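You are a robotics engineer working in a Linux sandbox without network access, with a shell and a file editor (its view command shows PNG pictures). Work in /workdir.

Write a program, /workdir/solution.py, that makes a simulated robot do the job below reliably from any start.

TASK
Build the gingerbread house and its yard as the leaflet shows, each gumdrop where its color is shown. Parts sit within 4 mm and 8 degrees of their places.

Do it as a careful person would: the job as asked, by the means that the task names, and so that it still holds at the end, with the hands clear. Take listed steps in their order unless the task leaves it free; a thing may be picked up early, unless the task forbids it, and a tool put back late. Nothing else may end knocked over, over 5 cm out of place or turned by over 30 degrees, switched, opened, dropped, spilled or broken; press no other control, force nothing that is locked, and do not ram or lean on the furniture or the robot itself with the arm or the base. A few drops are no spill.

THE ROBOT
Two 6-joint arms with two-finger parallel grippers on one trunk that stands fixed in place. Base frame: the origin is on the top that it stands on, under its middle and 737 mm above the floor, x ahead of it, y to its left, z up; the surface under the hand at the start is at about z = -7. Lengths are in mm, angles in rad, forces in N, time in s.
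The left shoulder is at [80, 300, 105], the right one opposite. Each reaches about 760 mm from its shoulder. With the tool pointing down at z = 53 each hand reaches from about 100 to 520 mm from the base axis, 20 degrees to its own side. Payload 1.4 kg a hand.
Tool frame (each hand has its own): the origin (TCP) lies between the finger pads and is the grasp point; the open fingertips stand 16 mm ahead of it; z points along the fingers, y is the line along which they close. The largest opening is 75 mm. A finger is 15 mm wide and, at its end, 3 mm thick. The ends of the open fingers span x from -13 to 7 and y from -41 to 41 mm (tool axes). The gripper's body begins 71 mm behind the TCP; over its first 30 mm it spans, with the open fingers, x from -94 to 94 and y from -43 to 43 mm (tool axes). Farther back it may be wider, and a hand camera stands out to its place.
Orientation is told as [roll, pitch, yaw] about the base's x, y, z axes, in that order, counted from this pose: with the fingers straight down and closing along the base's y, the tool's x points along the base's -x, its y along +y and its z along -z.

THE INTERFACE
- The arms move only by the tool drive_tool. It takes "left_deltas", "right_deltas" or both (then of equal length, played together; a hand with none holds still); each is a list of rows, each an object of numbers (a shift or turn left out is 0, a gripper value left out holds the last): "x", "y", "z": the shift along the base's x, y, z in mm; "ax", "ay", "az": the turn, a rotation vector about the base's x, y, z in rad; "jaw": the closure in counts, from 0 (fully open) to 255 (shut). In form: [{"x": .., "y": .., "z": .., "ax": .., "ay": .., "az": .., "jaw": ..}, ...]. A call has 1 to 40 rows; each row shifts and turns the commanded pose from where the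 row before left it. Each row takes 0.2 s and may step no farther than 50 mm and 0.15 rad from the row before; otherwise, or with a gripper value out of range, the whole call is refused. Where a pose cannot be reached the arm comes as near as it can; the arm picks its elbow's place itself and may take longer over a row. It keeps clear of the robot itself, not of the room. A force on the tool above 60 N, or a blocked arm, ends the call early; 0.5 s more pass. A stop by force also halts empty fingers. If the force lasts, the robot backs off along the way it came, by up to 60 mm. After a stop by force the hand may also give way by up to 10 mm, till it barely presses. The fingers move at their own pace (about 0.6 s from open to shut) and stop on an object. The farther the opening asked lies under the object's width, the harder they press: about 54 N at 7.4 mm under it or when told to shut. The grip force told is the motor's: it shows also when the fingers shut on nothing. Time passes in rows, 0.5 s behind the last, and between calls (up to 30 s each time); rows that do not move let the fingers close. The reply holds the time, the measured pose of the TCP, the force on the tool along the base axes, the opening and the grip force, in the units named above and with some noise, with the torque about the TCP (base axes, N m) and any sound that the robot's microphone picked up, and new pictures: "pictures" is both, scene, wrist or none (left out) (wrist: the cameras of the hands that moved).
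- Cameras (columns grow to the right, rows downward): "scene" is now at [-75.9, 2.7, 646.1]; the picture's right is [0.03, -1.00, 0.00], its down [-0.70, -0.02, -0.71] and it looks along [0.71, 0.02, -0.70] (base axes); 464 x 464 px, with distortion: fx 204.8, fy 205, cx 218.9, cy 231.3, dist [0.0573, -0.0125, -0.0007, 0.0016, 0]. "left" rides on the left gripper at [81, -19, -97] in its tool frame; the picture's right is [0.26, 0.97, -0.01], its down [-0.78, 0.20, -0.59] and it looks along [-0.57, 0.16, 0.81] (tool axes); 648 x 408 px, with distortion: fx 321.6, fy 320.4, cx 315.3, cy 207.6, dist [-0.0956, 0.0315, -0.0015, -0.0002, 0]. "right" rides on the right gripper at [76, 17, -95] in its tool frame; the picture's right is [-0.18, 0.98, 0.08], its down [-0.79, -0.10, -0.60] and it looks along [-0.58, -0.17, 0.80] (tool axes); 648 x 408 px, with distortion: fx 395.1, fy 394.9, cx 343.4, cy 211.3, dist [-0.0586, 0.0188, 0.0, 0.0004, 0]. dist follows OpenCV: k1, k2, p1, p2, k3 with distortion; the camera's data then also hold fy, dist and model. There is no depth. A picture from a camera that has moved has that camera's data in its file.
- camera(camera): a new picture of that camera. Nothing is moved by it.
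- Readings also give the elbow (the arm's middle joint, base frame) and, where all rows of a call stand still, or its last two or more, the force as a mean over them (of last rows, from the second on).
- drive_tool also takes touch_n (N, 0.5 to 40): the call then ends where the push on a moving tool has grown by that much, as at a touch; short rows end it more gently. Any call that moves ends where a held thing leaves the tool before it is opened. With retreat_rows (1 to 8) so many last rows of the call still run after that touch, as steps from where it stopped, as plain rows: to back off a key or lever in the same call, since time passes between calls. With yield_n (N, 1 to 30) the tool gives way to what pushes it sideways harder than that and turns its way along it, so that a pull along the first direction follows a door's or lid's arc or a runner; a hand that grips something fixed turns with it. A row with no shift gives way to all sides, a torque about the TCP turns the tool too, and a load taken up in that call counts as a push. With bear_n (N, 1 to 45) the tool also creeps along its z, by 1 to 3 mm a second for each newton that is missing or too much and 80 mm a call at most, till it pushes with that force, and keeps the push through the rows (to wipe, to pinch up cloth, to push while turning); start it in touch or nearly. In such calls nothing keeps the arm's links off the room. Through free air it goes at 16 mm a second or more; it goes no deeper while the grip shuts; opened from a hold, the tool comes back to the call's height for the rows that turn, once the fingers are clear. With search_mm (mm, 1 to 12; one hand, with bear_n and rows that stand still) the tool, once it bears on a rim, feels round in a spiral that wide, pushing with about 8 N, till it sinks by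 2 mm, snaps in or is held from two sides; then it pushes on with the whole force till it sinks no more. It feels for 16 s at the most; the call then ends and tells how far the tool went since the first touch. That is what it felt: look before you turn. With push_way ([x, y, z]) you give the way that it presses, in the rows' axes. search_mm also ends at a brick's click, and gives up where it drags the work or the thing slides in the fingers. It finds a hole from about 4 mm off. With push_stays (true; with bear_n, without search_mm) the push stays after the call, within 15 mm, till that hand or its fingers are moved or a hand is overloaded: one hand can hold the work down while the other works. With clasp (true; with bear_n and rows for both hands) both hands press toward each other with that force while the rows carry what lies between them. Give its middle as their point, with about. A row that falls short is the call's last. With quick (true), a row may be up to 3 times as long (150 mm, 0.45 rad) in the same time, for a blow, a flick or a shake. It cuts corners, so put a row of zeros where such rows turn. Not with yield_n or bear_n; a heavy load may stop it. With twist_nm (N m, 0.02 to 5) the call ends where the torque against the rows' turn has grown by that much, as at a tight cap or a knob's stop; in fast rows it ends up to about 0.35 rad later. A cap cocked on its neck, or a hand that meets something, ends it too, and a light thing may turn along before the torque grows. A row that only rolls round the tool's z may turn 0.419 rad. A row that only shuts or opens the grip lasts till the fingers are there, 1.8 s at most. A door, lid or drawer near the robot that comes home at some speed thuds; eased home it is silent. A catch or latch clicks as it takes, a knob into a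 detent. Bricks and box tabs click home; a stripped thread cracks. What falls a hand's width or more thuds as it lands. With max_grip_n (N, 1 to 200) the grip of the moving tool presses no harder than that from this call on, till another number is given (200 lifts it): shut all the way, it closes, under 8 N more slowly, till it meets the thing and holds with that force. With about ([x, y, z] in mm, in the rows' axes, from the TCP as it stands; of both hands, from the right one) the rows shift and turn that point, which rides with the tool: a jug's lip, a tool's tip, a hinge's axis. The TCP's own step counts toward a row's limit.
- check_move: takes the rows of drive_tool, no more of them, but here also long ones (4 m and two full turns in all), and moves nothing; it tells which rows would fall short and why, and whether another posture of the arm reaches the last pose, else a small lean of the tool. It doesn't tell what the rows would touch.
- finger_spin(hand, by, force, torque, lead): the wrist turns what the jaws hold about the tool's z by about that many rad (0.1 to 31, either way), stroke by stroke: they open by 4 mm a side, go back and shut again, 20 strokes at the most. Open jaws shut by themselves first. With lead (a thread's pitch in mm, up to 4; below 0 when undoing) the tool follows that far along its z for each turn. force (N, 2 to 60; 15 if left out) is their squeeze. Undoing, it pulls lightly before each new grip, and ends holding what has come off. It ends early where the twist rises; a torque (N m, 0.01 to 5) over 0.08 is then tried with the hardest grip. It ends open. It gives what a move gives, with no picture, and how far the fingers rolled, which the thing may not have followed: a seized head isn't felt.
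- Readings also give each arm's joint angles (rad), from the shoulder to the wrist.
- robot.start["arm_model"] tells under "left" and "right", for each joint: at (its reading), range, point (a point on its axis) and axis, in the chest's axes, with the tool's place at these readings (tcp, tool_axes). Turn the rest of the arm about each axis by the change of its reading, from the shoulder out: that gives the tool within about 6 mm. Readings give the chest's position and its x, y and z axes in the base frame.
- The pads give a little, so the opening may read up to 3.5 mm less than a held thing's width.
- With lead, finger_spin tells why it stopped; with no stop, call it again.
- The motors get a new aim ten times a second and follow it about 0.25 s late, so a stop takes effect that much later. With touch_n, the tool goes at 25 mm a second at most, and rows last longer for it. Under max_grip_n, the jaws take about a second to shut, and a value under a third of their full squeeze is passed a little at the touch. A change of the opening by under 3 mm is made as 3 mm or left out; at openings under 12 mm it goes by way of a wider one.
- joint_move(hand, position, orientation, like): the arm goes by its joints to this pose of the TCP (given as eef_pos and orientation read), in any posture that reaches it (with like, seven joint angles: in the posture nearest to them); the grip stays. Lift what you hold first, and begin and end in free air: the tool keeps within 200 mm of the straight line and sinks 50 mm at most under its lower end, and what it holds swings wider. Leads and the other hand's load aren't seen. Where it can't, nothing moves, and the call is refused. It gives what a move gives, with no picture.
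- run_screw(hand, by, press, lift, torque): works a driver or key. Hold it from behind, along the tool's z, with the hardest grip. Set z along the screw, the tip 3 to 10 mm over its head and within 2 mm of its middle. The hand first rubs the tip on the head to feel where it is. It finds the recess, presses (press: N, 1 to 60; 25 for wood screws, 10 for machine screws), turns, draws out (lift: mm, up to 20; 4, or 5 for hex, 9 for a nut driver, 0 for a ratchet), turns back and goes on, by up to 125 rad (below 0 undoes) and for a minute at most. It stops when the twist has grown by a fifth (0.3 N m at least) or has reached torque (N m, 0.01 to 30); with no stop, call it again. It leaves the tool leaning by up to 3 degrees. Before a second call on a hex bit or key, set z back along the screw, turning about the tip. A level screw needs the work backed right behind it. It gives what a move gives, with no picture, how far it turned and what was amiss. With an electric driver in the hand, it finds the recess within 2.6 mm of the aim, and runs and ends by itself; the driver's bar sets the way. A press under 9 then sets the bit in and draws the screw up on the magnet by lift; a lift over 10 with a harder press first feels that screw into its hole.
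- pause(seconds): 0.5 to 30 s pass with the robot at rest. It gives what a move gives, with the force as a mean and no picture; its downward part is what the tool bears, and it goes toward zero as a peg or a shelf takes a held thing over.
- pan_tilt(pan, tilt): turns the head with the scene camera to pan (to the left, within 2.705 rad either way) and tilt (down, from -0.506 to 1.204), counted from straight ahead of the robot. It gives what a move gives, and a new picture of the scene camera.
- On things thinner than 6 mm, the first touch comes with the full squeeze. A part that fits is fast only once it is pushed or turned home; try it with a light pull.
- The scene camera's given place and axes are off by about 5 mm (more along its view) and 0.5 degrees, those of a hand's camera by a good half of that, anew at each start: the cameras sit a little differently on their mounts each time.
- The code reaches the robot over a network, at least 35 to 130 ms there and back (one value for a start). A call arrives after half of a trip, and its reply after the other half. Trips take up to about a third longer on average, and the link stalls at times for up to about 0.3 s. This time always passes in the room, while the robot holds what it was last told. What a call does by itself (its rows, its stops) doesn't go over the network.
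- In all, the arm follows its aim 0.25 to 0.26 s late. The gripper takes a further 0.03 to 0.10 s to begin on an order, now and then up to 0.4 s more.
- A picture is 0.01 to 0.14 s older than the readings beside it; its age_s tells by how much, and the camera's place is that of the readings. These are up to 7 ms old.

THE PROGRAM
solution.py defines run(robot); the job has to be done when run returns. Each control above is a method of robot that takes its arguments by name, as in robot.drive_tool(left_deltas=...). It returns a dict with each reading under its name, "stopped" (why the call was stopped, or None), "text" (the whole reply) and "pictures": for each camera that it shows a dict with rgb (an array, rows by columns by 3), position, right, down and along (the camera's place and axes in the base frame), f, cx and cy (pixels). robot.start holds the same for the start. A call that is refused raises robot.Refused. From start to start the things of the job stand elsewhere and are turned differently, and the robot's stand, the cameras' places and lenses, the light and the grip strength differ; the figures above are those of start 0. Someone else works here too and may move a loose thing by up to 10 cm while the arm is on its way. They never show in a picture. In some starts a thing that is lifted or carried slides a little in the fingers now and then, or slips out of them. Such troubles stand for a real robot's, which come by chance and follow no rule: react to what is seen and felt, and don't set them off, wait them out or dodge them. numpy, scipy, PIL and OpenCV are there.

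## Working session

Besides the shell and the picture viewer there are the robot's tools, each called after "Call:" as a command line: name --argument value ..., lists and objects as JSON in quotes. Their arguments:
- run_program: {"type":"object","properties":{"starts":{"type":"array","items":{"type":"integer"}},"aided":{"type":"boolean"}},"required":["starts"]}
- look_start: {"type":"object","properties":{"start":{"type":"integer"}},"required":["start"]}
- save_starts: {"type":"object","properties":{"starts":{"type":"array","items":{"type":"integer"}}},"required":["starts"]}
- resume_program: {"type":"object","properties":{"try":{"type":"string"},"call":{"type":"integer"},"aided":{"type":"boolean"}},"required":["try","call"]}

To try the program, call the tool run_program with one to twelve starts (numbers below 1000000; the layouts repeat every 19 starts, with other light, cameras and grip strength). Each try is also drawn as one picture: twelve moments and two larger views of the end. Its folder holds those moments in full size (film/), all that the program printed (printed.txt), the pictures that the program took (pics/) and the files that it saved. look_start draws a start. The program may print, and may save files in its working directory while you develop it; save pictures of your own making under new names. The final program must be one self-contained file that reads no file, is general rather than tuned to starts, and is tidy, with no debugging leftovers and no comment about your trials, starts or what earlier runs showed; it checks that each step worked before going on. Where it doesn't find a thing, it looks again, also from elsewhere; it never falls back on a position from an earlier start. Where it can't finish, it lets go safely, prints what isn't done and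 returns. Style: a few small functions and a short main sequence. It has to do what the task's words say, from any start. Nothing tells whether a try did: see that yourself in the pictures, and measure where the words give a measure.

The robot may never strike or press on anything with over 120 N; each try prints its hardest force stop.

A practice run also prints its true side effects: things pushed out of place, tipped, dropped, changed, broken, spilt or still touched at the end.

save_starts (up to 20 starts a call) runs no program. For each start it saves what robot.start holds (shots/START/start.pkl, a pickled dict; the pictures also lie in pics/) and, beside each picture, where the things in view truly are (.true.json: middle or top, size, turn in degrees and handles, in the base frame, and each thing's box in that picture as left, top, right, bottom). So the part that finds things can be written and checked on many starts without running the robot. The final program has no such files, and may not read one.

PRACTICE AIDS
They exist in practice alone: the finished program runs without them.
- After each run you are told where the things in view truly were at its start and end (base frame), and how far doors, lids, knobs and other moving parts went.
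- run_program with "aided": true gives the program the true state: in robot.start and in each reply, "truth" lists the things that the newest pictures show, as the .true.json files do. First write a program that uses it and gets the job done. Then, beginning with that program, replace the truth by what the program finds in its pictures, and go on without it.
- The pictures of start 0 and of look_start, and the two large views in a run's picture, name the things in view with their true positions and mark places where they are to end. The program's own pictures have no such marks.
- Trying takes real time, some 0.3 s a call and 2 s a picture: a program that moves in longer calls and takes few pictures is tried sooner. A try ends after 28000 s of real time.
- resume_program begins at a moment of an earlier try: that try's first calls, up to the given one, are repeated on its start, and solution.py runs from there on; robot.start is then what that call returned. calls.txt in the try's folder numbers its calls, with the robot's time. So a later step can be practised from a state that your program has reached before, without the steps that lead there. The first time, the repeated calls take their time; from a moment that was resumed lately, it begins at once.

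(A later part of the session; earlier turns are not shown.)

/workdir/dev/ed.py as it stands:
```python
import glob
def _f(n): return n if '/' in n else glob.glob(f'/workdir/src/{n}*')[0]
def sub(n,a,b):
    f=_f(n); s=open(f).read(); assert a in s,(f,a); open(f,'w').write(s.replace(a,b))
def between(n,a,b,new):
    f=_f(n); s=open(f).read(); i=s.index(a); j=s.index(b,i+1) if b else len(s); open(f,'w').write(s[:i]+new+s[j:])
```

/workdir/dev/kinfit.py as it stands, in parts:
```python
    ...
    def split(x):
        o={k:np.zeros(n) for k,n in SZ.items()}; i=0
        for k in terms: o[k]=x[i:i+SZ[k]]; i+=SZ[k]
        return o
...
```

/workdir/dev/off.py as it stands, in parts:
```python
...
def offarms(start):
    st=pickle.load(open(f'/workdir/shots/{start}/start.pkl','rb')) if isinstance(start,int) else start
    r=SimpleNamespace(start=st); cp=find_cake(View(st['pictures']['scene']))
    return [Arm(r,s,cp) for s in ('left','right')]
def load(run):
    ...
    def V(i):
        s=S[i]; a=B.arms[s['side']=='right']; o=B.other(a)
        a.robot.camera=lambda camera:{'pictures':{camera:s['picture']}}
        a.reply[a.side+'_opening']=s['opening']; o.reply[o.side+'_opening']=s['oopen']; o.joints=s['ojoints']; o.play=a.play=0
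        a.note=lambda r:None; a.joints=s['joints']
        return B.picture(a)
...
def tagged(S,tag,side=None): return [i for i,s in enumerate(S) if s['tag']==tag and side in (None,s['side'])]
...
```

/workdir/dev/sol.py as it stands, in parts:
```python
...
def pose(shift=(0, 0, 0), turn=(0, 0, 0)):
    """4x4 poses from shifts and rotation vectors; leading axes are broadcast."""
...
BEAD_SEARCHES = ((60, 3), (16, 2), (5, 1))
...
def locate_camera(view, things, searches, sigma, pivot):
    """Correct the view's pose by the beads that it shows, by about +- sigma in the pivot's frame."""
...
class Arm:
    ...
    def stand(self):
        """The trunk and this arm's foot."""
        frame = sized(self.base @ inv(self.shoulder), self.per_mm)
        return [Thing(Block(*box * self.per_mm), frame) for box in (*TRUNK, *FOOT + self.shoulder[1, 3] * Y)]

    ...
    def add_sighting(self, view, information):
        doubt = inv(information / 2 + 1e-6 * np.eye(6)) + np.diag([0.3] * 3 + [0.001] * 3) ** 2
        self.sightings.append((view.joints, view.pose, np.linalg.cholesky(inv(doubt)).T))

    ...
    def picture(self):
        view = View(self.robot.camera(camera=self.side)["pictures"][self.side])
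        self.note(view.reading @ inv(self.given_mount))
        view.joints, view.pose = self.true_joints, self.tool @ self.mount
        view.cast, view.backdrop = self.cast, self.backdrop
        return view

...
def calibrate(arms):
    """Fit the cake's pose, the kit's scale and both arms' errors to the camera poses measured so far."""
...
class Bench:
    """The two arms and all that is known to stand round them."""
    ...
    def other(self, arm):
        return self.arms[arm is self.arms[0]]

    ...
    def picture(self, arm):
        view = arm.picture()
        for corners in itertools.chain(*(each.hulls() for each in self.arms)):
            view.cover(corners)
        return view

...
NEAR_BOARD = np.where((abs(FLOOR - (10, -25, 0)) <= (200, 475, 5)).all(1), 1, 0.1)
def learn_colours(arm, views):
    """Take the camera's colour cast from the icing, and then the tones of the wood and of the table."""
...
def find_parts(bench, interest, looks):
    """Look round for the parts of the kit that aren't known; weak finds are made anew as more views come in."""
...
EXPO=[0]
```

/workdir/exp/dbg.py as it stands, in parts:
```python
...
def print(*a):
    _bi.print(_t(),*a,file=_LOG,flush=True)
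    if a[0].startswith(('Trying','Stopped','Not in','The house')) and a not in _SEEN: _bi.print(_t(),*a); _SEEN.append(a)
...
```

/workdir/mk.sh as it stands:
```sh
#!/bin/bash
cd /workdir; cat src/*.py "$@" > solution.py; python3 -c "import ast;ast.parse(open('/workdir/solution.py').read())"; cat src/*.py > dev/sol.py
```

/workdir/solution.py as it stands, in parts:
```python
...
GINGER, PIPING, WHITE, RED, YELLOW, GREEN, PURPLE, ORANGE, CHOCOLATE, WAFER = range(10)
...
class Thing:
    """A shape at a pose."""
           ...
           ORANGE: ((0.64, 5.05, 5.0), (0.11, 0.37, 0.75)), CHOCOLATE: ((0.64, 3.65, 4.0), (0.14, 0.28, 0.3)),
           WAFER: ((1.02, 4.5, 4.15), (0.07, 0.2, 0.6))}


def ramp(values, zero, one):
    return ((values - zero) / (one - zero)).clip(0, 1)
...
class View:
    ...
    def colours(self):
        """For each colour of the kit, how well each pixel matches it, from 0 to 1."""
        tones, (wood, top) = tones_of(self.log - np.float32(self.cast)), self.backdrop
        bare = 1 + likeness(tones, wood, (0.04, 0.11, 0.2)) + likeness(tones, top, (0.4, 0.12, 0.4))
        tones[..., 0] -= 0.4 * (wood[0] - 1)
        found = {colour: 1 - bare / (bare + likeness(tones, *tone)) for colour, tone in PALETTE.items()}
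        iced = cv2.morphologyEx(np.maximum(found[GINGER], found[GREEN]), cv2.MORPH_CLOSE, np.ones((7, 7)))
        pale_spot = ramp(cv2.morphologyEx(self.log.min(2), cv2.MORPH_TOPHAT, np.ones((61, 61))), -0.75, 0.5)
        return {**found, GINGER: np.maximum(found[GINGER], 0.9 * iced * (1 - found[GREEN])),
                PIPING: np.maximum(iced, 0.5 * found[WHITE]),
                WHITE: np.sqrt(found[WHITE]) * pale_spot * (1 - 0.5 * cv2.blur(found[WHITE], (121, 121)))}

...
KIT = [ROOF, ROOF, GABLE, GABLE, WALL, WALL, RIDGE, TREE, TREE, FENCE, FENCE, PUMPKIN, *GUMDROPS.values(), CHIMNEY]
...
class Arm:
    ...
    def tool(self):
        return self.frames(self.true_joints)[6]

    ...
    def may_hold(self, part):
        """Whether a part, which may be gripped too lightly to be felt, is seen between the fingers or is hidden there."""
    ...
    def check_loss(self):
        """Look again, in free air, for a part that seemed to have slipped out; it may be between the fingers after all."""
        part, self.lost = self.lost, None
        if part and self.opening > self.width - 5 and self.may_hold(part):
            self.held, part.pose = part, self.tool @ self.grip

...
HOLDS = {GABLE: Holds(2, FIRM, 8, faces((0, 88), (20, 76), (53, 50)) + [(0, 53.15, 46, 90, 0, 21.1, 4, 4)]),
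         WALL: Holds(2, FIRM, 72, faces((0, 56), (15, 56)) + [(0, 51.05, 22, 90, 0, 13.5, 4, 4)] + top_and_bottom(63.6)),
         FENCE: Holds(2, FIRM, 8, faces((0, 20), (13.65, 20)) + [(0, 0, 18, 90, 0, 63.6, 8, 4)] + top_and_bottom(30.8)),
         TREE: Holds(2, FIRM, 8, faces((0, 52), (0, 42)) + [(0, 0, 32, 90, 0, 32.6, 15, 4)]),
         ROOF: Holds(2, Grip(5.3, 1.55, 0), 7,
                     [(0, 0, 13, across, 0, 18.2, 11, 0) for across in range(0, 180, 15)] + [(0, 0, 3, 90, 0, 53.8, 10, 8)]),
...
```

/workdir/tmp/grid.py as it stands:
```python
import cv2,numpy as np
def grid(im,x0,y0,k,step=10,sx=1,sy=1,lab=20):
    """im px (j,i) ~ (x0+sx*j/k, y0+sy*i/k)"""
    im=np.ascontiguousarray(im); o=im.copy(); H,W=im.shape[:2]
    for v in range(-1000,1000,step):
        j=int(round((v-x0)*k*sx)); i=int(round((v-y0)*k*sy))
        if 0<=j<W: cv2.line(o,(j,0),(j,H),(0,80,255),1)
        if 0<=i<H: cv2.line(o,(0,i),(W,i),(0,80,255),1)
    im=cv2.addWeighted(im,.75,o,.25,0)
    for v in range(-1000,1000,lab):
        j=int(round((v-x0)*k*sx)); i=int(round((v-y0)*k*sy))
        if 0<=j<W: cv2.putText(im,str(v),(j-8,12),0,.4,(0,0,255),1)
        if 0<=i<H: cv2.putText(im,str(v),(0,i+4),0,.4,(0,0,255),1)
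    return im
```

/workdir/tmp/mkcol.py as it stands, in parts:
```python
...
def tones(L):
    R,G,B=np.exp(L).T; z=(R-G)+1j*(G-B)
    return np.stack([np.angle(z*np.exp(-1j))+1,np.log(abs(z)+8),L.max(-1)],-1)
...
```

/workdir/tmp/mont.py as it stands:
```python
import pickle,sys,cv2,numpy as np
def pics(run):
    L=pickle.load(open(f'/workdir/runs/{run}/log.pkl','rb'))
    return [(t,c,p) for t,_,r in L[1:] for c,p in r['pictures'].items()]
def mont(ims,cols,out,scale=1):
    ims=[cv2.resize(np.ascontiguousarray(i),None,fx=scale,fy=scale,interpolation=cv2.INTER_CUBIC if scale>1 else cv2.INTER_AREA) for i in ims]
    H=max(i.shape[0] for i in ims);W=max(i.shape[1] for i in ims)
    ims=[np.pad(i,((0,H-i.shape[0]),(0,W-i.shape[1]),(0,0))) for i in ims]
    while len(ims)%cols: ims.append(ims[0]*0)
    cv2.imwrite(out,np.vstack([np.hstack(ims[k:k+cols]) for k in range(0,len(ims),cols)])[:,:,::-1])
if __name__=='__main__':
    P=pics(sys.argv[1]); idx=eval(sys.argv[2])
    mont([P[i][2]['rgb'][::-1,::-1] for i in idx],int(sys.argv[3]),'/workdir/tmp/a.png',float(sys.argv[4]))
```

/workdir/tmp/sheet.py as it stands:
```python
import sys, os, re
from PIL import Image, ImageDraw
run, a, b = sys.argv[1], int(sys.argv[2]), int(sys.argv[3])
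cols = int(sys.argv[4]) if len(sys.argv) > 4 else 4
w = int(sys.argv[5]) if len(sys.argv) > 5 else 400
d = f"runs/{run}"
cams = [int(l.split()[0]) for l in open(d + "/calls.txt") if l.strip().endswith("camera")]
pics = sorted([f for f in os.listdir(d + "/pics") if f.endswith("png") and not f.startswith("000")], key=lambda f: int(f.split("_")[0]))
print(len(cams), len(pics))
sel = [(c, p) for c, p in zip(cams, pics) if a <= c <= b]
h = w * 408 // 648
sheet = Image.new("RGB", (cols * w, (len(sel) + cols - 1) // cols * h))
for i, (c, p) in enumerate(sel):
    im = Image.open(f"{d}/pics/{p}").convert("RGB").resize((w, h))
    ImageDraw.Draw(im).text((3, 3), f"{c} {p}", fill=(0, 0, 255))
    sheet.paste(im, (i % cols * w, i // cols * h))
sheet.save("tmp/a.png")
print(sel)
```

View /workdir/tmp/a.png

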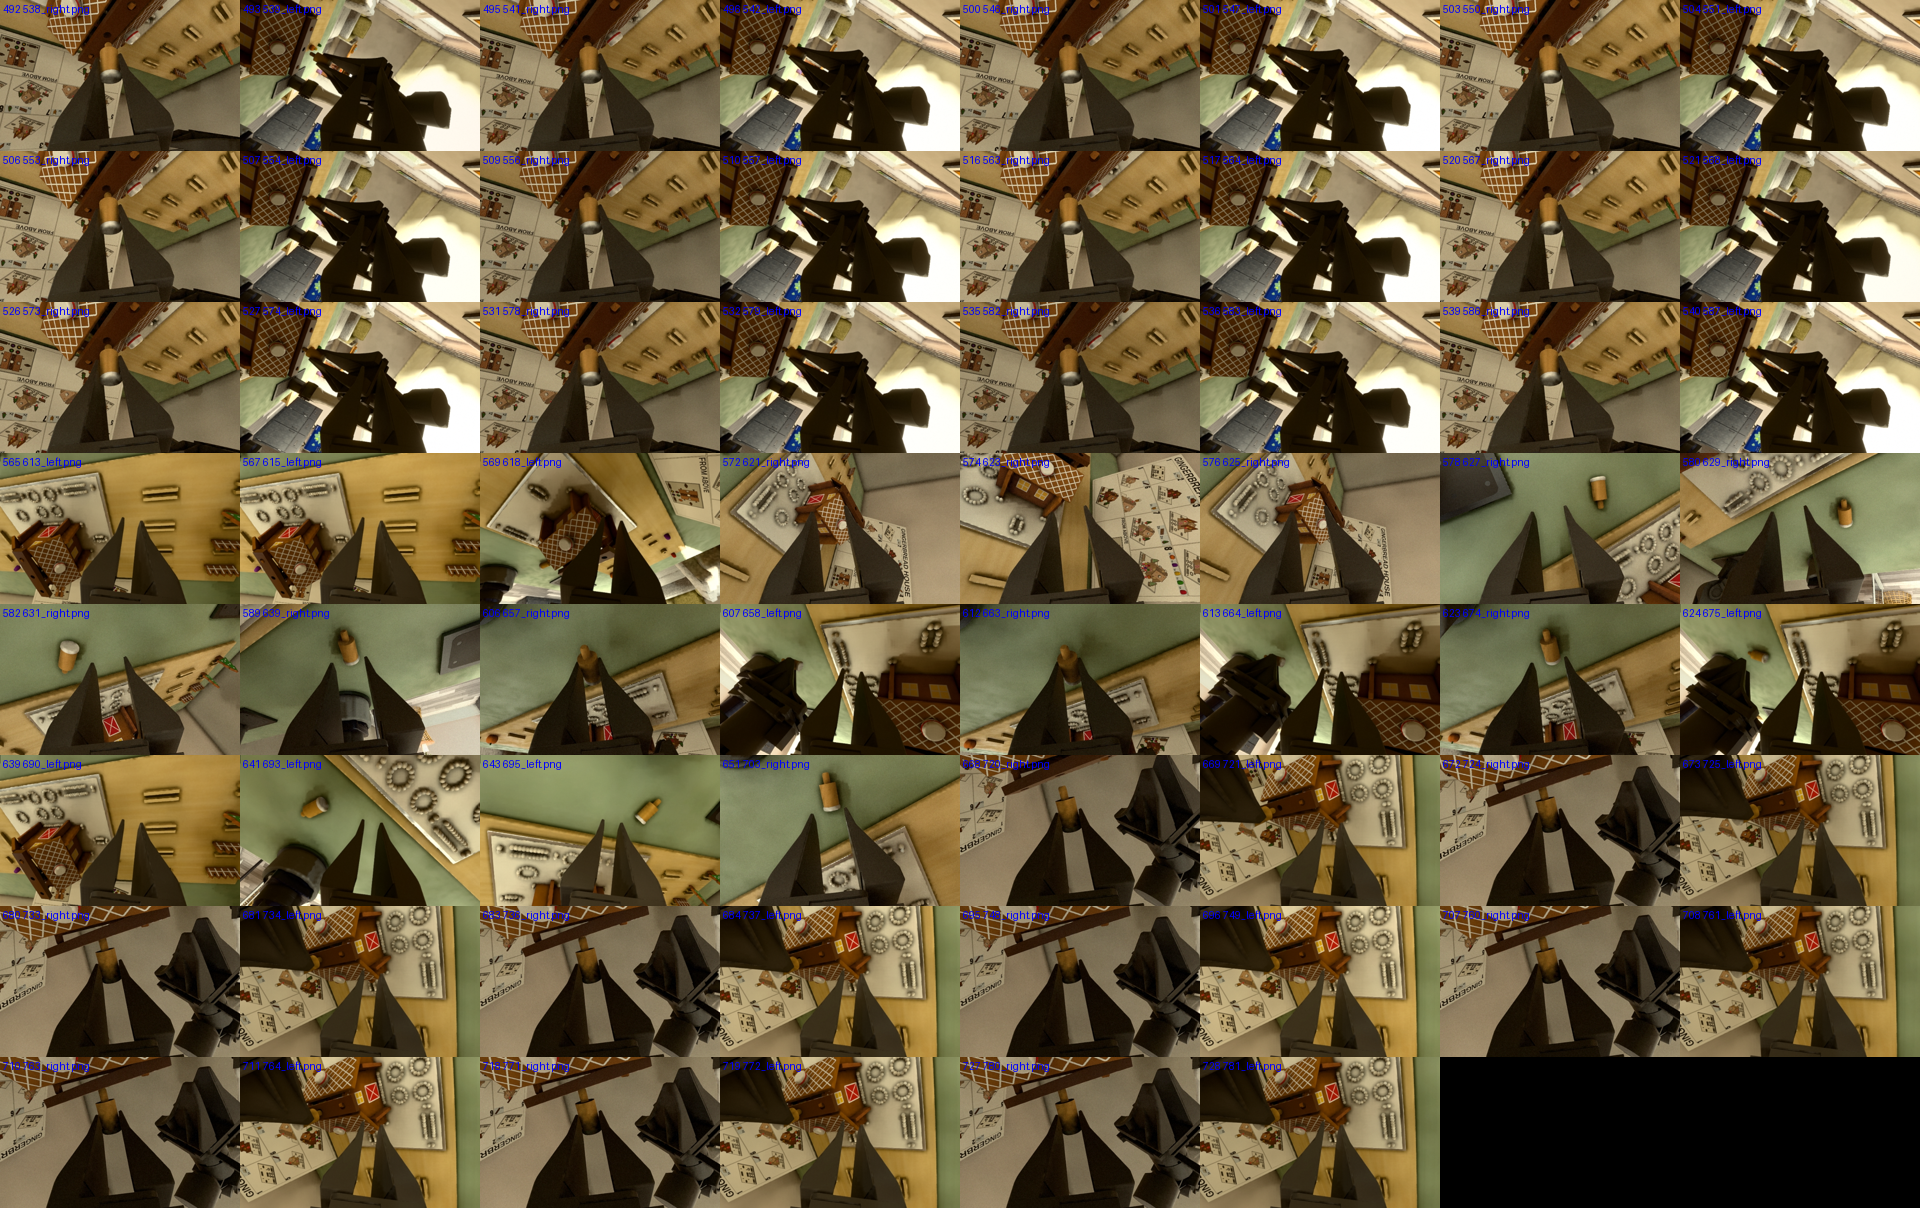

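```bash
cd /workdir && PYTHONPATH=dev python3 - <<'EOF'
from ed import *
sub('20', '''        tones[..., 0] -= 0.4 * (wood[0] - 1)
        tones[..., 1:] -= EXPO[0] * max(wood[2] - 5.05, 0)
''', '''        tones[..., 0] -= 0.4 * (wood[0] - WOOD_HUE)
        tones[..., 1:] -= 0.7 * max(wood[2] - BRIGHT_WOOD, 0)
''')
sub('20', '''           WAFER: ((1.02, 4.5, 4.15), (0.07, 0.2, 0.6))}
''', '''           WAFER: ((1.02, 4.5, 4.15), (0.07, 0.2, 0.6))}
# The palette holds for a camera that shows the wood in this hue, and no brighter than this.
WOOD_HUE, BRIGHT_WOOD = 1.0, 5.05
''')
EOF
./mk.sh; sed -i "s/Arm(r,s,cp)/Arm(r,s,cp,lambda p:[])/" dev/off.py
cat > tmp/t93.py <<'EOF'
import sys; sys.path.insert(0,'dev')
from off import *
for run in sys.argv[1:]:
    B,S,V=load(run); out=[]
    for tag in dict.fromkeys(s['tag'] for s in S if s['tag'].startswith('put')):
        idx=tagged(S,tag); i=idx[0] if len(idx)<3 else [k for k in idx if 'found' in S[k]][0]
        v=V(i); a=B.arms[S[i]['side']=='right']
        B.parts=[Thing(next(k for k in KIT if k.name==n),p) for n,p in S[i]['parts']]
        part=min([p for p in B.parts if p.shape.name==tag[4:]],key=lambda p:norm(p.middle-a.tool[:3,3]))
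        a.grip=inv(a.tool)@part.pose; a.width=a.opening+1
        held=a.may_hold(part); a.lost=part; a.check_loss(); back=a.held is part; a.held=None
        false=0; n=0
        for j in tagged(S,'follow',a.side)[:5]:
            V(j); n+=1; false+=a.may_hold(part)
        out.append(f'{tag[4:]} {int(held)}{int(back)} false {false}/{n};')
    print(run,*out,flush=True)
EOF
export OMP_NUM_THREADS=1; (timeout 200 python3 tmp/t93.py 061_start23 061_start328 > tmp/o1.txt 2>&1 & timeout 200 python3 tmp/t93.py 061_start334 061_start339 > tmp/o2.txt 2>&1; wait); tail -5 tmp/o1.txt tmp/o2.txt; python3 -m pyflakes solution.py 2>&1 | head
```

```text
python3.13: No module named pyflakes
tail: option used in invalid context -- 5
```

```bash
cd /workdir && cat tmp/o1.txt tmp/o2.txt
```

```text
061_start23 gable 11 false 0/5; wall 11 false 0/5; roof 11 false 0/5; ridge 11 false 0/5; chimney 11 false 0/5; fence 11 false 0/5; tree 11 false 0/5; pumpkin 11 false 2/5; red gumdrop 11 false 0/5; green gumdrop 11 false 0/5; yellow gumdrop 11 false 0/5; purple gumdrop 11 false 0/5;
061_start328 gable 11 false 1/5; wall 11 false 1/5; roof 11 false 0/5; ridge 11 false 0/5; chimney 11 false 0/5; fence 11 false 1/5; tree 11 false 1/5; pumpkin 11 false 0/5; red gumdrop 11 false 0/5; green gumdrop 11 false 0/5; yellow gumdrop 11 false 0/5; purple gumdrop 11 false 0/5;
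061_start334 gable 11 false 1/5; wall 11 false 1/5; roof 11 false 0/5; ridge 11 false 2/5; chimney 11 false 0/5; fence 11 false 1/5; tree 11 false 1/5; pumpkin 11 false 1/5; red gumdrop 11 false 0/5; green gumdrop 11 false 0/5; yellow gumdrop 11 false 0/5; purple gumdrop 11 false 0/5;
061_start339 gable 11 false 1/5; wall 11 false 1/5; roof 11 false 0/5; ridge 11 false 0/5; chimney 11 false 0/5; fence 11 false 1/5; tree 11 false 1/5; pumpkin 11 false 0/5; red gumdrop 11 false 0/5; green gumdrop 11 false 0/5; yellow gumdrop 11 false 0/5; purple gumdrop 11 false 0/5;
```

```bash
cd /workdir && PYTHONPATH=dev python3 - <<'EOF'
from ed import *
sub('50', '''        """Look again, in free air, for a part that seemed to have slipped out; it may be between the fingers after all."""
        part, self.lost = self.lost, None
        if part and self.opening > self.width - 5 and self.may_hold(part):
''', '''        """Look again, in free air, for a soft part that seemed to have slipped out; it may be between the fingers after all."""
        part, self.lost = self.lost, None
        if part and HOLDS[part.shape].grip.force < 5 and self.opening > self.width - 5 and self.may_hold(part):
''')
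EOF
./mk.sh; rm -rf old/src_064; cp -r src old/src_064; diff old/src_063 src | grep -c '^[<>]'; awk 'length>132' solution.py | wc -l; OMP_NUM_THREADS=1 python3 tmp/t93.py 061_start339
```

```text
36
0
061_start339 gable 10 false 1/5; wall 10 false 1/5; roof 10 false 0/5; ridge 10 false 0/5; chimney 11 false 0/5; fence 10 false 1/5; tree 10 false 1/5; pumpkin 11 false 0/5; red gumdrop 11 false 0/5; green gumdrop 11 false 0/5; yellow gumdrop 11 false 0/5; purple gumdrop 11 false 0/5;
```

Call:
run_program --starts '[400,406,407,408,409,410]'

```text
start 400: the program ran to its end; ended at 2139 s after 1081 calls; force stops 0; side effects: none; picture: runs/064_start400/film.png
truly, at the start (base frame, mm): gingerbread gable middle [362.0, 262.0, 58.0], turned 89.0 degrees; gingerbread wall middle [203.0, 265.0, 36.0], turned 86.0 degrees; gingerbread fence middle [365.0, 402.0, 19.0], turned 87.0 degrees; gingerbread roof middle [222.0, -194.0, 21.0], turned 82.0 degrees; gingerbread gable middle [411.0, 241.0, 58.0], turned 84.0 degrees; gingerbread wall middle [293.0, 264.0, 36.0], turned 89.0 degrees; gingerbread fence middle [434.0, 382.0, 19.0], turned 89.0 degrees; gingerbread roof middle [301.0, -223.0, 21.0], turned 89.0 degrees; chocolate ridge middle [400.0, -203.0, 16.0], turned -129.0 degrees; wafer chimney middle [463.0, -243.0, 24.0], turned -76.0 degrees; green gumdrop middle [462.0, -337.0, 12.0], turned 150.0 degrees; yellow gumdrop middle [153.0, -206.0, 12.0], turned 3.0 degrees; purple gumdrop middle [276.0, -380.0, 12.0], turned -44.0 degrees; marzipan pumpkin middle [403.0, -407.0, 16.0], turned 63.0 degrees; pastry work board middle [318.0, 24.0, 3.0], turned -91.0 degrees; iced cake board middle [283.0, 25.0, 11.0], turned -91.0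 degrees
truly, at the end (base frame, mm): gingerbread gable middle [271.0, 25.0, 66.0], turned 89.0 degrees; gingerbread wall middle [313.0, 65.0, 44.0], turned 179.0 degrees; gingerbread fence middle [193.0, 109.0, 27.0], turned -92.0 degrees; gingerbread tree middle [311.0, -78.0, 47.0], turned -91.0 degrees; gingerbread roof middle [314.0, 65.0, 96.0], turned 179.0 degrees; gingerbread gable middle [355.0, 23.0, 66.0], turned 89.0 degrees; gingerbread wall middle [313.0, -16.0, 44.0], turned 179.0 degrees; gingerbread fence middle [190.0, -55.0, 27.0], turned -91.0 degrees; gingerbread tree middle [315.0, 127.0, 47.0], turned -91.0 degrees; gingerbread roof middle [313.0, -16.0, 96.0], turned 179.0 degrees; chocolate ridge middle [314.0, 25.0, 115.0], turned 179.0 degrees; wafer chimney middle [314.0, 25.0, 129.0], turned -34.0 degrees; red gumdrop middle [234.0, 46.0, 20.0], turned -55.0 degrees; green gumdrop middle [233.0, 5.0, 20.0], turned -163.0 degrees; yellow gumdrop middle [196.0, 47.0, 20.0], turned 98.0 degrees; purple gumdrop middle [195.0, 7.0, 20.0], turned 92.0 degrees
The house and its yard are built.

start 406: the program ran to its end; ended at 2437 s after 1151 calls; force stops 0; side effects: none; picture: runs/064_start406/film.png
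truly, at the start (base frame, mm): gingerbread gable middle [388.0, 158.0, 63.0], turned 85.0 degrees; gingerbread wall middle [285.0, 166.0, 41.0], turned 81.0 degrees; gingerbread fence middle [390.0, 306.0, 25.0], turned 100.0 degrees; gingerbread tree middle [262.0, 339.0, 44.0], turned 87.0 degrees; gingerbread roof middle [254.0, -271.0, 27.0], turned 89.0 degrees; gingerbread gable middle [491.0, 160.0, 63.0], turned 95.0 degrees; gingerbread wall middle [320.0, 169.0, 41.0], turned 90.0 degrees; gingerbread fence middle [459.0, 310.0, 25.0], turned 73.0 degrees; gingerbread tree middle [344.0, 309.0, 44.0], turned 87.0 degrees; gingerbread roof middle [344.0, -294.0, 27.0], turned 91.0 degrees; chocolate ridge middle [431.0, -284.0, 22.0], turned 82.0 degrees; wafer chimney middle [188.0, -329.0, 30.0], turned 130.0 degrees; red gumdrop middle [480.0, -445.0, 18.0], turned -43.0 degrees; yellow gumdrop middle [402.0, -467.0, 18.0], turned -4.0 degrees; purple gumdrop middle [361.0, -379.0, 18.0], turned 143.0 degrees; marzipan pumpkin middle [294.0, -407.0, 22.0], turned 162.0 degrees
truly, at the end (base frame, mm): gingerbread gable middle [388.0, -66.0, 71.0], turned 86.0 degrees; gingerbread wall middle [247.0, 168.0, 19.0], turned 87.0 degrees; gingerbread fence middle [232.0, 23.0, 33.0], turned 86.0 degrees; gingerbread tree middle [340.0, -165.0, 52.0], turned -93.0 degrees; gingerbread roof middle [350.0, -24.0, 101.0], turned 177.0 degrees; gingerbread gable middle [306.0, -61.0, 71.0], turned 86.0 degrees; gingerbread wall middle [350.0, -24.0, 49.0], turned -3.0 degrees; gingerbread fence middle [223.0, -137.0, 33.0], turned -94.0 degrees; gingerbread tree middle [353.0, 37.0, 52.0], turned -93.0 degrees; gingerbread roof middle [344.0, -104.0,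 101.0], turned 177.0 degrees; chocolate ridge middle [347.0, -63.0, 119.0], turned -3.0 degrees; wafer chimney middle [347.0, -63.0, 133.0], turned -103.0 degrees; red gumdrop middle [269.0, -40.0, 26.0], turned -104.0 degrees; green gumdrop middle [267.0, -79.0, 26.0], turned 170.0 degrees; yellow gumdrop middle [232.0, -38.0, 26.0], turned -140.0 degrees; purple gumdrop middle [230.0, -76.0, 26.0], turned 49.0 degrees
Not in place: wall.

start 407: the program ran to its end; ended at 1914 s after 1005 calls; force stops 0; side effects: none; picture: runs/064_start407/film.png
truly, at the start (base frame, mm): gingerbread gable middle [356.0, 233.0, 61.0], turned 91.0 degrees; gingerbread wall middle [220.0, 232.0, 39.0], turned 91.0 degrees; gingerbread fence middle [341.0, 352.0, 23.0], turned 94.0 degrees; gingerbread roof middle [241.0, -235.0, 25.0], turned 103.0 degrees; gingerbread gable middle [424.0, 234.0, 61.0], turned 91.0 degrees; gingerbread wall middle [288.0, 233.0, 39.0], turned -90.0 degrees; gingerbread fence middle [437.0, 360.0, 23.0], turned 89.0 degrees; gingerbread tree middle [268.0, 390.0, 42.0], turned 86.0 degrees; gingerbread roof middle [325.0, -217.0, 25.0], turned 88.0 degrees; chocolate ridge middle [395.0, -211.0, 20.0], turned 101.0 degrees; red gumdrop middle [414.0, -374.0, 16.0], turned -27.0 degrees; purple gumdrop middle [318.0, -410.0, 16.0], turned -164.0 degrees; pastry work board middle [320.0, 0.0, 8.0], turned -89.0 degrees; gingerbread house leaflet middle [593.0, 27.0, 127.0], turned -89.0 degrees; iced cake board middle [286.0, -1.0, 15.0], turned -89.0 degrees
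truly, at the end (base frame, mm): gingerbread gable middle [356.0, 0.0, 69.0], turned 90.0 degrees; gingerbread wall middle [315.0, 39.0, 47.0], turned -179.0 degrees; gingerbread fence middle [195.0, 78.0, 30.0], turned 91.0 degrees; gingerbread tree middle [316.0, -101.0, 50.0], turned -89.0 degrees; gingerbread roof middle [314.0, -40.0, 98.0], turned 1.0 degrees; gingerbread gable middle [274.0, -1.0, 69.0], turned 90.0 degrees; gingerbread wall middle [315.0, -40.0, 47.0], turned 1.0 degrees; gingerbread fence middle [198.0, -82.0, 30.0], turned -89.0 degrees; gingerbread tree middle [313.0, 100.0, 50.0], turned -89.0 degrees; gingerbread roof middle [315.0, 39.0, 98.0], turned -179.0 degrees; chocolate ridge middle [314.0, 0.0, 116.0], turned 1.0 degrees; wafer chimney middle [315.0, 0.0, 130.0], turned 40.0 degrees; red gumdrop middle [237.0, 18.0, 24.0], turned -119.0 degrees; green gumdrop middle [237.0, -21.0, 24.0], turned -176.0 degrees; yellow gumdrop middle [200.0, 17.0, 24.0], turned 126.0 degrees; purple gumdrop middle [201.0, -21.0, 24.0], turned -81.0 degrees
Trying again: the pumpkin isn't where it was.
The house and its yard are built.

start 408: the program ran to its end; ended at 2549 s after 1294 calls; force stops 0; side effects: none; picture: runs/064_start408/film.png
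truly, at the start (base frame, mm): gingerbread gable middle [450.0, 278.0, 60.0], turned 84.0 degrees; gingerbread wall middle [329.0, 284.0, 39.0], turned 83.0 degrees; gingerbread fence middle [484.0, 406.0, 22.0], turned 99.0 degrees; gingerbread tree middle [354.0, 423.0, 42.0], turned 70.0 degrees; gingerbread roof middle [275.0, -144.0, 25.0], turned 89.0 degrees; gingerbread gable middle [516.0, 271.0, 60.0], turned 84.0 degrees; gingerbread wall middle [363.0, 290.0, 39.0], turned 85.0 degrees; gingerbread fence middle [531.0, 403.0, 22.0], turned 84.0 degrees; gingerbread tree middle [397.0, 409.0, 42.0], turned 80.0 degrees; gingerbread roof middle [360.0, -151.0, 25.0], turned 73.0 degrees; chocolate ridge middle [446.0, -163.0, 20.0], turned -124.0 degrees; wafer chimney middle [365.0, -251.0, 28.0], turned 99.0 degrees; red gumdrop middle [515.0, -151.0, 16.0], turned -157.0 degrees; green gumdrop middle [196.0, -87.0, 3.0], turned -97.0 degrees; yellow gumdrop middle [427.0, -353.0, 16.0], turned 66.0 degrees; purple gumdrop middle [484.0, -273.0, 16.0], turned -121.0 degrees
truly, at the end (base frame, mm): gingerbread gable middle [421.0, 51.0, 68.0], turned -96.0 degrees; gingerbread wall middle [377.0, 17.0, 46.0], turned -7.0 degrees; gingerbread fence middle [276.0, 146.0, 30.0], turned 84.0 degrees; gingerbread tree middle [371.0, -43.0, 49.0], turned -97.0 degrees; gingerbread roof middle [378.0, 17.0, 97.0], turned -6.0 degrees; gingerbread gable middle [342.0, 60.0, 68.0], turned -96.0 degrees; gingerbread wall middle [385.0, 94.0, 46.0], turned -6.0 degrees; gingerbread fence middle [258.0, -8.0, 30.0], turned -96.0 degrees; gingerbread tree middle [393.0, 154.0, 49.0], turned -96.0 degrees; gingerbread roof middle [386.0, 94.0, 97.0], turned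 174.0 degrees; chocolate ridge middle [383.0, 57.0, 114.0], turned 174.0 degrees; wafer chimney middle [384.0, 57.0, 128.0], turned 167.0 degrees; red gumdrop middle [308.0, 83.0, 24.0], turned 107.0 degrees; yellow gumdrop middle [273.0, 87.0, 24.0], turned 158.0 degrees; purple gumdrop middle [268.0, 49.0, 24.0], turned 141.0 degrees; marzipan pumpkin middle [302.0, -14.0, 28.0], turned -16.0 degrees
Trying again: the green gumdrop isn't where it was.
The house and its yard are built.

start 409: the program ran to its end; ended at 2027 s after 1028 calls; force stops 0; side effects: none; picture: runs/064_start409/film.png
truly, at the start (base frame, mm): gingerbread gable middle [333.0, 244.0, 61.0], turned 90.0 degrees; gingerbread wall middle [217.0, 252.0, 39.0], turned 92.0 degrees; gingerbread fence middle [335.0, 387.0, 22.0], turned 90.0 degrees; gingerbread roof middle [234.0, -200.0, 24.0], turned 96.0 degrees; gingerbread gable middle [423.0, 258.0, 61.0], turned 92.0 degrees; gingerbread wall middle [286.0, 254.0, 39.0], turned 92.0 degrees; gingerbread fence middle [402.0, 397.0, 22.0], turned 105.0 degrees; gingerbread tree middle [301.0, 377.0, 42.0], turned 95.0 degrees; gingerbread roof middle [329.0, -212.0, 24.0], turned 99.0 degrees; chocolate ridge middle [415.0, -205.0, 19.0], turned -95.0 degrees; wafer chimney middle [342.0, -396.0, 27.0], turned -5.0 degrees; red gumdrop middle [233.0, -366.0, 16.0], turned -127.0 degrees; yellow gumdrop middle [146.0, -199.0, 2.0], turned -83.0 degrees; purple gumdrop middle [460.0, -324.0, 16.0], turned -60.0 degrees; marzipan pumpkin middle [444.0, -356.0, 19.0], turned 158.0 degrees; pastry work board middle [322.0, 19.0, 7.0], turned -88.0 degrees
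truly, at the end (base frame, mm): gingerbread gable middle [358.0, 19.0, 69.0], turned 91.0 degrees; gingerbread wall middle [316.0, 57.0, 47.0], turned -179.0 degrees; gingerbread fence middle [195.0, 96.0, 30.0], turned -89.0 degrees; gingerbread tree middle [319.0, -83.0, 50.0], turned 92.0 degrees; gingerbread roof middle [318.0, -22.0, 99.0], turned 2.0 degrees; gingerbread gable middle [275.0, 17.0, 69.0], turned 92.0 degrees; gingerbread wall middle [318.0, -22.0, 47.0], turned -179.0 degrees; gingerbread fence middle [199.0, -66.0, 30.0], turned -88.0 degrees; gingerbread tree middle [314.0, 121.0, 50.0], turned -89.0 degrees; gingerbread roof middle [317.0, 58.0, 99.0], turned -178.0 degrees; chocolate ridge middle [317.0, 20.0, 117.0], turned -178.0 degrees; wafer chimney middle [317.0, 20.0, 131.0], turned 60.0 degrees; red gumdrop middle [238.0, 36.0, 23.0], turned 152.0 degrees; green gumdrop middle [238.0, -4.0, 23.0], turned 165.0 degrees; yellow gumdrop middle [200.0, 35.0, 23.0], turned -126.0 degrees; purple gumdrop middle [201.0, -4.0, 23.0], turned -4.0 degrees
The house and its yard are built.

start 410: the program ran to its end; ended at 2178 s after 1125 calls; force stops 0; side effects: none; picture: runs/064_start410/film.png
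truly, at the start (base frame, mm): gingerbread gable middle [424.0, 262.0, 55.0], turned 79.0 degrees; gingerbread wall middle [276.0, 281.0, 33.0], turned 86.0 degrees; gingerbread fence middle [419.0, 405.0, 17.0], turned 84.0 degrees; gingerbread tree middle [266.0, 402.0, 36.0], turned -105.0 degrees; gingerbread roof middle [243.0, -171.0, 19.0], turned -95.0 degrees; gingerbread gable middle [488.0, 248.0, 55.0], turned 85.0 degrees; gingerbread wall middle [355.0, 266.0, 33.0], turned 86.0 degrees; gingerbread fence middle [498.0, 374.0, 17.0], turned 71.0 degrees; gingerbread tree middle [332.0, 396.0, 36.0], turned 101.0 degrees; gingerbread roof middle [334.0, -169.0, 19.0], turned -82.0 degrees; chocolate ridge middle [415.0, -174.0, 15.0], turned 124.0 degrees; wafer chimney middle [500.0, -99.0, 22.0], turned -4.0 degrees; red gumdrop middle [180.0, -17.0, -1.0], turned -77.0 degrees; green gumdrop middle [499.0, -61.0, 11.0], turned 163.0 degrees; yellow gumdrop middle [460.0, -306.0, 11.0], turned 4.0 degrees; purple gumdrop middle [358.0, -288.0, 11.0], turned 128.0 degrees
truly, at the end (base frame, mm): gingerbread gable middle [390.0, 43.0, 62.0], turned -94.0 degrees; gingerbread wall middle [353.0, 83.0, 41.0], turned 176.0 degrees; gingerbread fence middle [240.0, 133.0, 25.0], turned 86.0 degrees; gingerbread tree middle [342.0, -52.0, 44.0], turned -94.0 degrees; gingerbread roof middle [346.0, 7.0, 91.0], turned 176.0 degrees; gingerbread gable middle [310.0, 49.0, 62.0], turned 86.0 degrees; gingerbread wall middle [346.0, 7.0, 41.0], turned 176.0 degrees; gingerbread fence middle [228.0, -24.0, 25.0], turned -94.0 degrees; gingerbread tree middle [357.0, 146.0, 44.0], turned -94.0 degrees; gingerbread roof middle [351.0, 85.0, 91.0], turned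 -4.0 degrees; chocolate ridge middle [349.0, 46.0, 109.0], turned 176.0 degrees; wafer chimney middle [350.0, 46.0, 123.0], turned 30.0 degrees; red gumdrop middle [275.0, 71.0, 19.0], turned -94.0 degrees; green gumdrop middle [272.0, 33.0, 19.0], turned 52.0 degrees; yellow gumdrop middle [239.0, 73.0, 19.0], turned -122.0 degrees; purple gumdrop middle [236.0, 36.0, 19.0], turned -175.0 degrees
The house and its yard are built.
```

```bash
cd /workdir; grep check_move runs/064_start406/calls.txt | awk '{printf "%s ", $1}'; echo; sed -n 180,360p runs/064_start406/calls.txt | awk '{printf "%s%s ", $1, substr($4,1,2)}'; python3 tmp/sheet.py 064_start406 180 345 7 274 | head -1
```

```text
145 191 242 356 428 471 512 558 603 647 693 737 778 829 880 940 1007 1105 
180dr 181dr 182dr 183dr 184dr 185dr 186dr 187dr 188dr 189dr 190dr 191ch 192ca 193ca 194dr 195dr 196dr 197dr 198ca 199ca 200dr 201dr 202ca 203ca 204dr 205dr 206dr 207dr 208dr 209dr 210dr 211dr 212dr 213ca 214ca 215dr 216dr 217ca 218dr 219ca 220dr 221ca 222dr 223dr 224dr 225dr 226dr 227dr 228dr 229ca 230dr 231dr 232dr 233dr 234dr 235dr 236dr 237dr 238dr 239dr 240dr 241dr 242ch 243ca 244ca 245dr 246dr 247dr 248ca 249ca 250dr 251dr 252dr 253dr 254dr 255dr 256dr 257dr 258dr 259dr 260dr 261dr 262dr 263dr 264dr 265dr 266dr 267dr 268dr 269dr 270dr 271dr 272dr 273dr 274ca 275ca 276dr 277dr 278ca 279dr 280dr 281ca 282dr 283dr 284ca 285dr 286dr 287ca 288dr 289dr 290ca 291dr 292dr 293ca 294dr 295dr 296ca 297dr 298dr 299ca 300dr 301ca 302dr 303ca 304dr 305dr 306ca 307dr 308ca 309dr 310dr 311ca 312dr 313dr 314ca 315dr 316ca 317dr 318dr 319ca 320dr 321dr 322ca 323dr 324dr 325ca 326dr 327dr 328ca 329dr 330ca 331dr 332ca 333dr 334ca 335dr 336ca 337dr 338ca 339dr 340dr 341dr 342dr 343dr 344dr 345ca 346dr 347dr 348dr 349dr 350dr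 351dr 352dr 353dr 354dr 355dr 356ch 357ca 358ca 359dr 360dr 278 278
```

View /workdir/tmp/a.png

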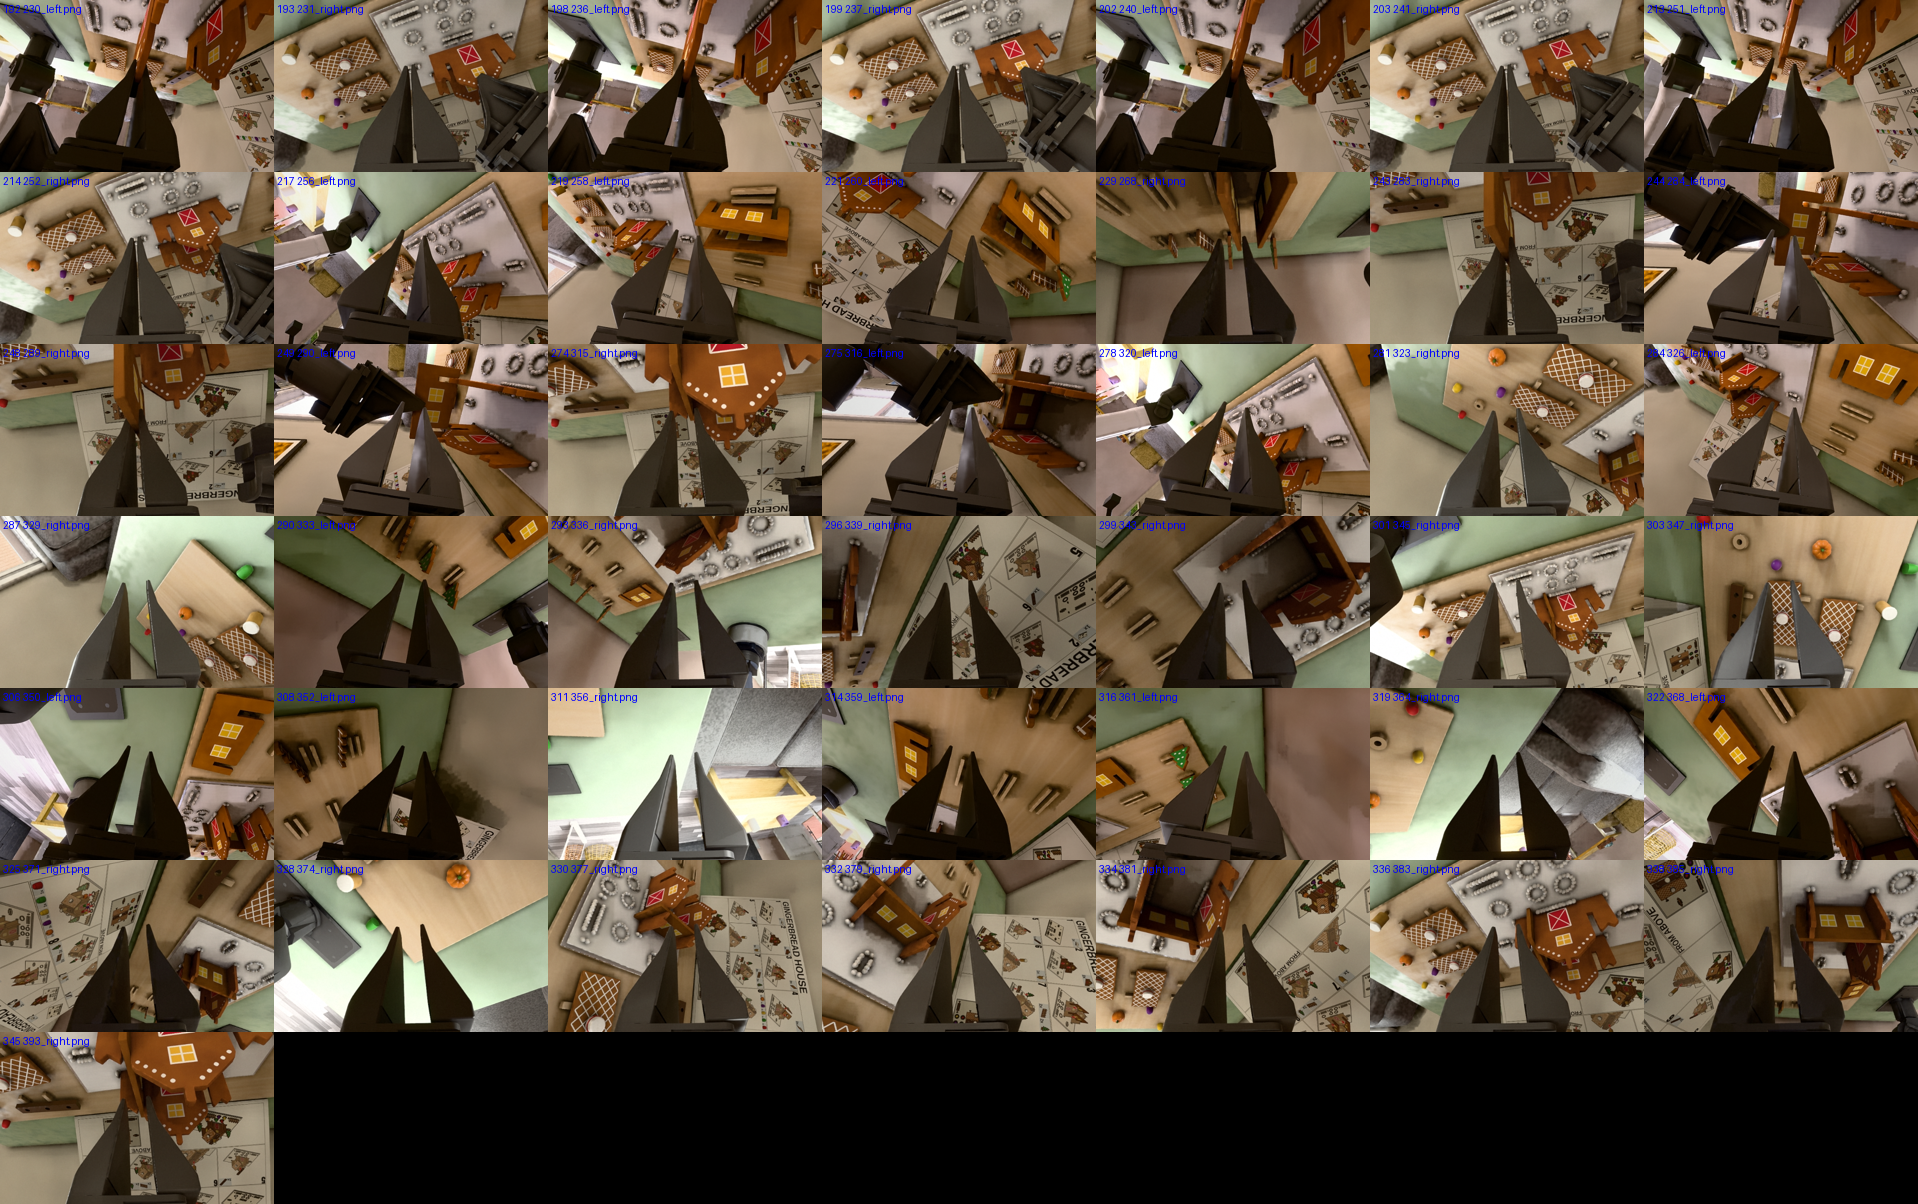

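Call:
save_starts --starts '[406,404]'

```text
shots/406: start.pkl, pics/000_scene.true.json, pics/000_right.true.json, pics/000_left.true.json
shots/404: start.pkl, pics/000_scene.true.json, pics/000_right.true.json, pics/000_left.true.json
```

```bash
cd /workdir && cat > dev/rep.py <<'EOF'
import sys, os, json; sys.path.insert(0,'dev')
from off import *
from PIL import Image
def replay(run):
    d=f'runs/{run}'; st=pickle.load(open(f"shots/{run.split('start')[1]}/start.pkl",'rb'))
    cams=[int(l.split()[0]) for l in open(d+'/calls.txt') if l.strip().endswith('camera')]
    pics=sorted([f for f in os.listdir(d+'/pics') if f.endswith('png') and not f.startswith('000')],key=lambda f:int(f.split('_')[0]))
    B=Bench(SimpleNamespace(start=st))
    for a in B.arms: a.reply=dict(a.reply); a.reply[a.side+'_opening']=4
    def V(i):
        side=pics[i].split('_')[1][:-4]; a=B.arms[side=='right']; o=B.other(a); o.joints=o.parked
        p=json.load(open(f'{d}/pics/{pics[i][:-4]}.json')); p['rgb']=np.array(Image.open(f'{d}/pics/{pics[i]}').convert('RGB'))
        a.robot.camera=lambda camera:{'pictures':{camera:p}}
        v=B.picture(a); v.arm=a; v.call=cams[i]; return v
    i=0
    for a in B.arms:
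        views=[]
        while a.side in pics[i] and len(views)<9:
            v=V(i)
            fit=locate_camera(v,[],BEAD_SEARCHES[len(a.sightings)>3:],[6]*3+[0.06]*3,v.pose)
            views.append(v); i+=1
            if fit.quality>0.4: a.add_sighting(v,fit.information); calibrate(B.arms)
        learn_colours(a,views); B.fixtures+=a.stand()
        print(a.side,len(views),len(a.sightings),a.backdrop[0])
    return B,V,cams,i
def show(t): return f'{t.shape.name} {t.middle} tilt {np.degrees(np.arccos(t.pose[2,2])):.0f} q{t.fit.quality:.2f} m{t.match:.2f}'+' SURE'*int(t.sure)+' rec'*int(t.recognised)
EOF
cat > tmp/t94.py <<'EOF'
import sys; sys.path.insert(0,'dev')
from rep import *
B,V,cams,i0=replay(sys.argv[1]); print(cams[i0:i0+50])
nxt=[i0]
def nv(*a,**k):
    nxt[0]+=1; return V(nxt[0]-1)
sol.look_at=nv; sol.explore=nv
bf=sol.best_find
def f(s,l):
    t=bf(s,l); print(len(s.views),show(t),flush=True); return t
sol.best_find=f
find_parts(B,NEAR_BOARD,12); print(len(B.parts),cams[nxt[0]])
pickle.dump([(p.shape.name,p.pose) for p in B.parts],open('tmp/parts406.pkl','wb'))
EOF
ls shots/406; OMP_NUM_THREADS=1 timeout 280 python3 tmp/t94.py 064_start406; python3 tmp/sheet.py 064_start406 42 135 6 320 | head -1
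```

```text
pics
start.pkl
left 9 9 [1.04 3.81 4.98]
right 9 9 [0.93 3.72 4.78]
[47, 50, 53, 55, 57, 60, 62, 65, 68, 71, 74, 77, 79, 82, 85, 88, 91, 93, 96, 99, 102, 105, 107, 110, 112, 115, 118, 120, 122, 130, 146, 147, 150, 151, 160, 161, 164, 166, 168, 176, 192, 193, 198, 199, 202, 203, 213, 214, 217, 219]
12 roof [ -48.15 -209.98    9.38] tilt 0 q0.62 m0.68 SURE rec
12 roof [  41.73 -226.67    9.89] tilt 0 q0.60 m0.70 SURE rec
12 gable [ 56.99 219.41  45.51] tilt 0 q0.65 m0.71 SURE rec
12 gable [157.   228.28  45.71] tilt 0 q0.67 m0.67 SURE rec
12 wall [ 15.67 229.75  33.94] tilt 0 q0.23 m0.18
12 ridge [ 127.28 -212.24    2.56] tilt 0 q0.68 m0.56 SURE rec
12 tree [-78.7  390.63  27.29] tilt 0 q0.52 m0.48 SURE rec
12 tree [  3.99 366.54  27.16] tilt 0 q0.50 m0.48 SURE rec
12 fence [ 49.44 366.51   8.77] tilt 0 q0.51 m0.58 SURE rec
12 fence [ 22.97 256.12  10.6 ] tilt 0 q0.23 m0.35
12 pumpkin [  -1.18 -341.46    5.49] tilt 0 q0.54 m0.65 SURE rec
12 red gumdrop [ 189.01 -369.4    -4.1 ] tilt 92 q0.55 m0.75 SURE rec
12 yellow gumdrop [ 107.71 -393.53   -2.21] tilt 92 q0.55 m0.74 SURE rec
12 green gumdrop [-142.12 -331.34  -12.1 ] tilt 92 q0.63 m0.78 SURE rec
12 purple gumdrop [  62.92 -309.38    1.45] tilt 0 q0.62 m0.71 SURE rec
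12 chimney [-109.74 -270.4    12.19] tilt 0 q0.49 m0.60 SURE rec
16 wall [-10.89 226.19  24.23] tilt 0 q0.48 m0.26 SURE rec
16 wall [235.01 -96.15  27.16] tilt 27 q0.27 m-0.00
16 tree [  4.18 366.3   27.86] tilt 0 q0.59 m0.42 SURE rec
16 fence [117.13 373.48   9.  ] tilt 0 q0.64 m0.43 SURE rec
16 chimney [-110.47 -270.85   12.75] tilt 0 q0.48 m0.64 SURE rec
19 wall [-10.88 226.2   24.05] tilt 0 q0.48 m0.23 SURE rec
19 wall [221.95 -50.68  22.46] tilt 0 q0.20 m0.01
19 chimney [-110.21 -270.99   12.99] tilt 0 q0.50 m0.65 SURE rec
22 wall [-10.9  226.18  24.  ] tilt 0 q0.48 m0.20 SURE rec
22 wall [288.39 -88.55  12.39] tilt 0 q0.18 m0.00
25 wall [-10.91 226.19  23.84] tilt 0 q0.48 m0.24 SURE rec
25 wall [250.77 -42.6   16.39] tilt 0 q0.16 m0.05
16 115
278 278
```

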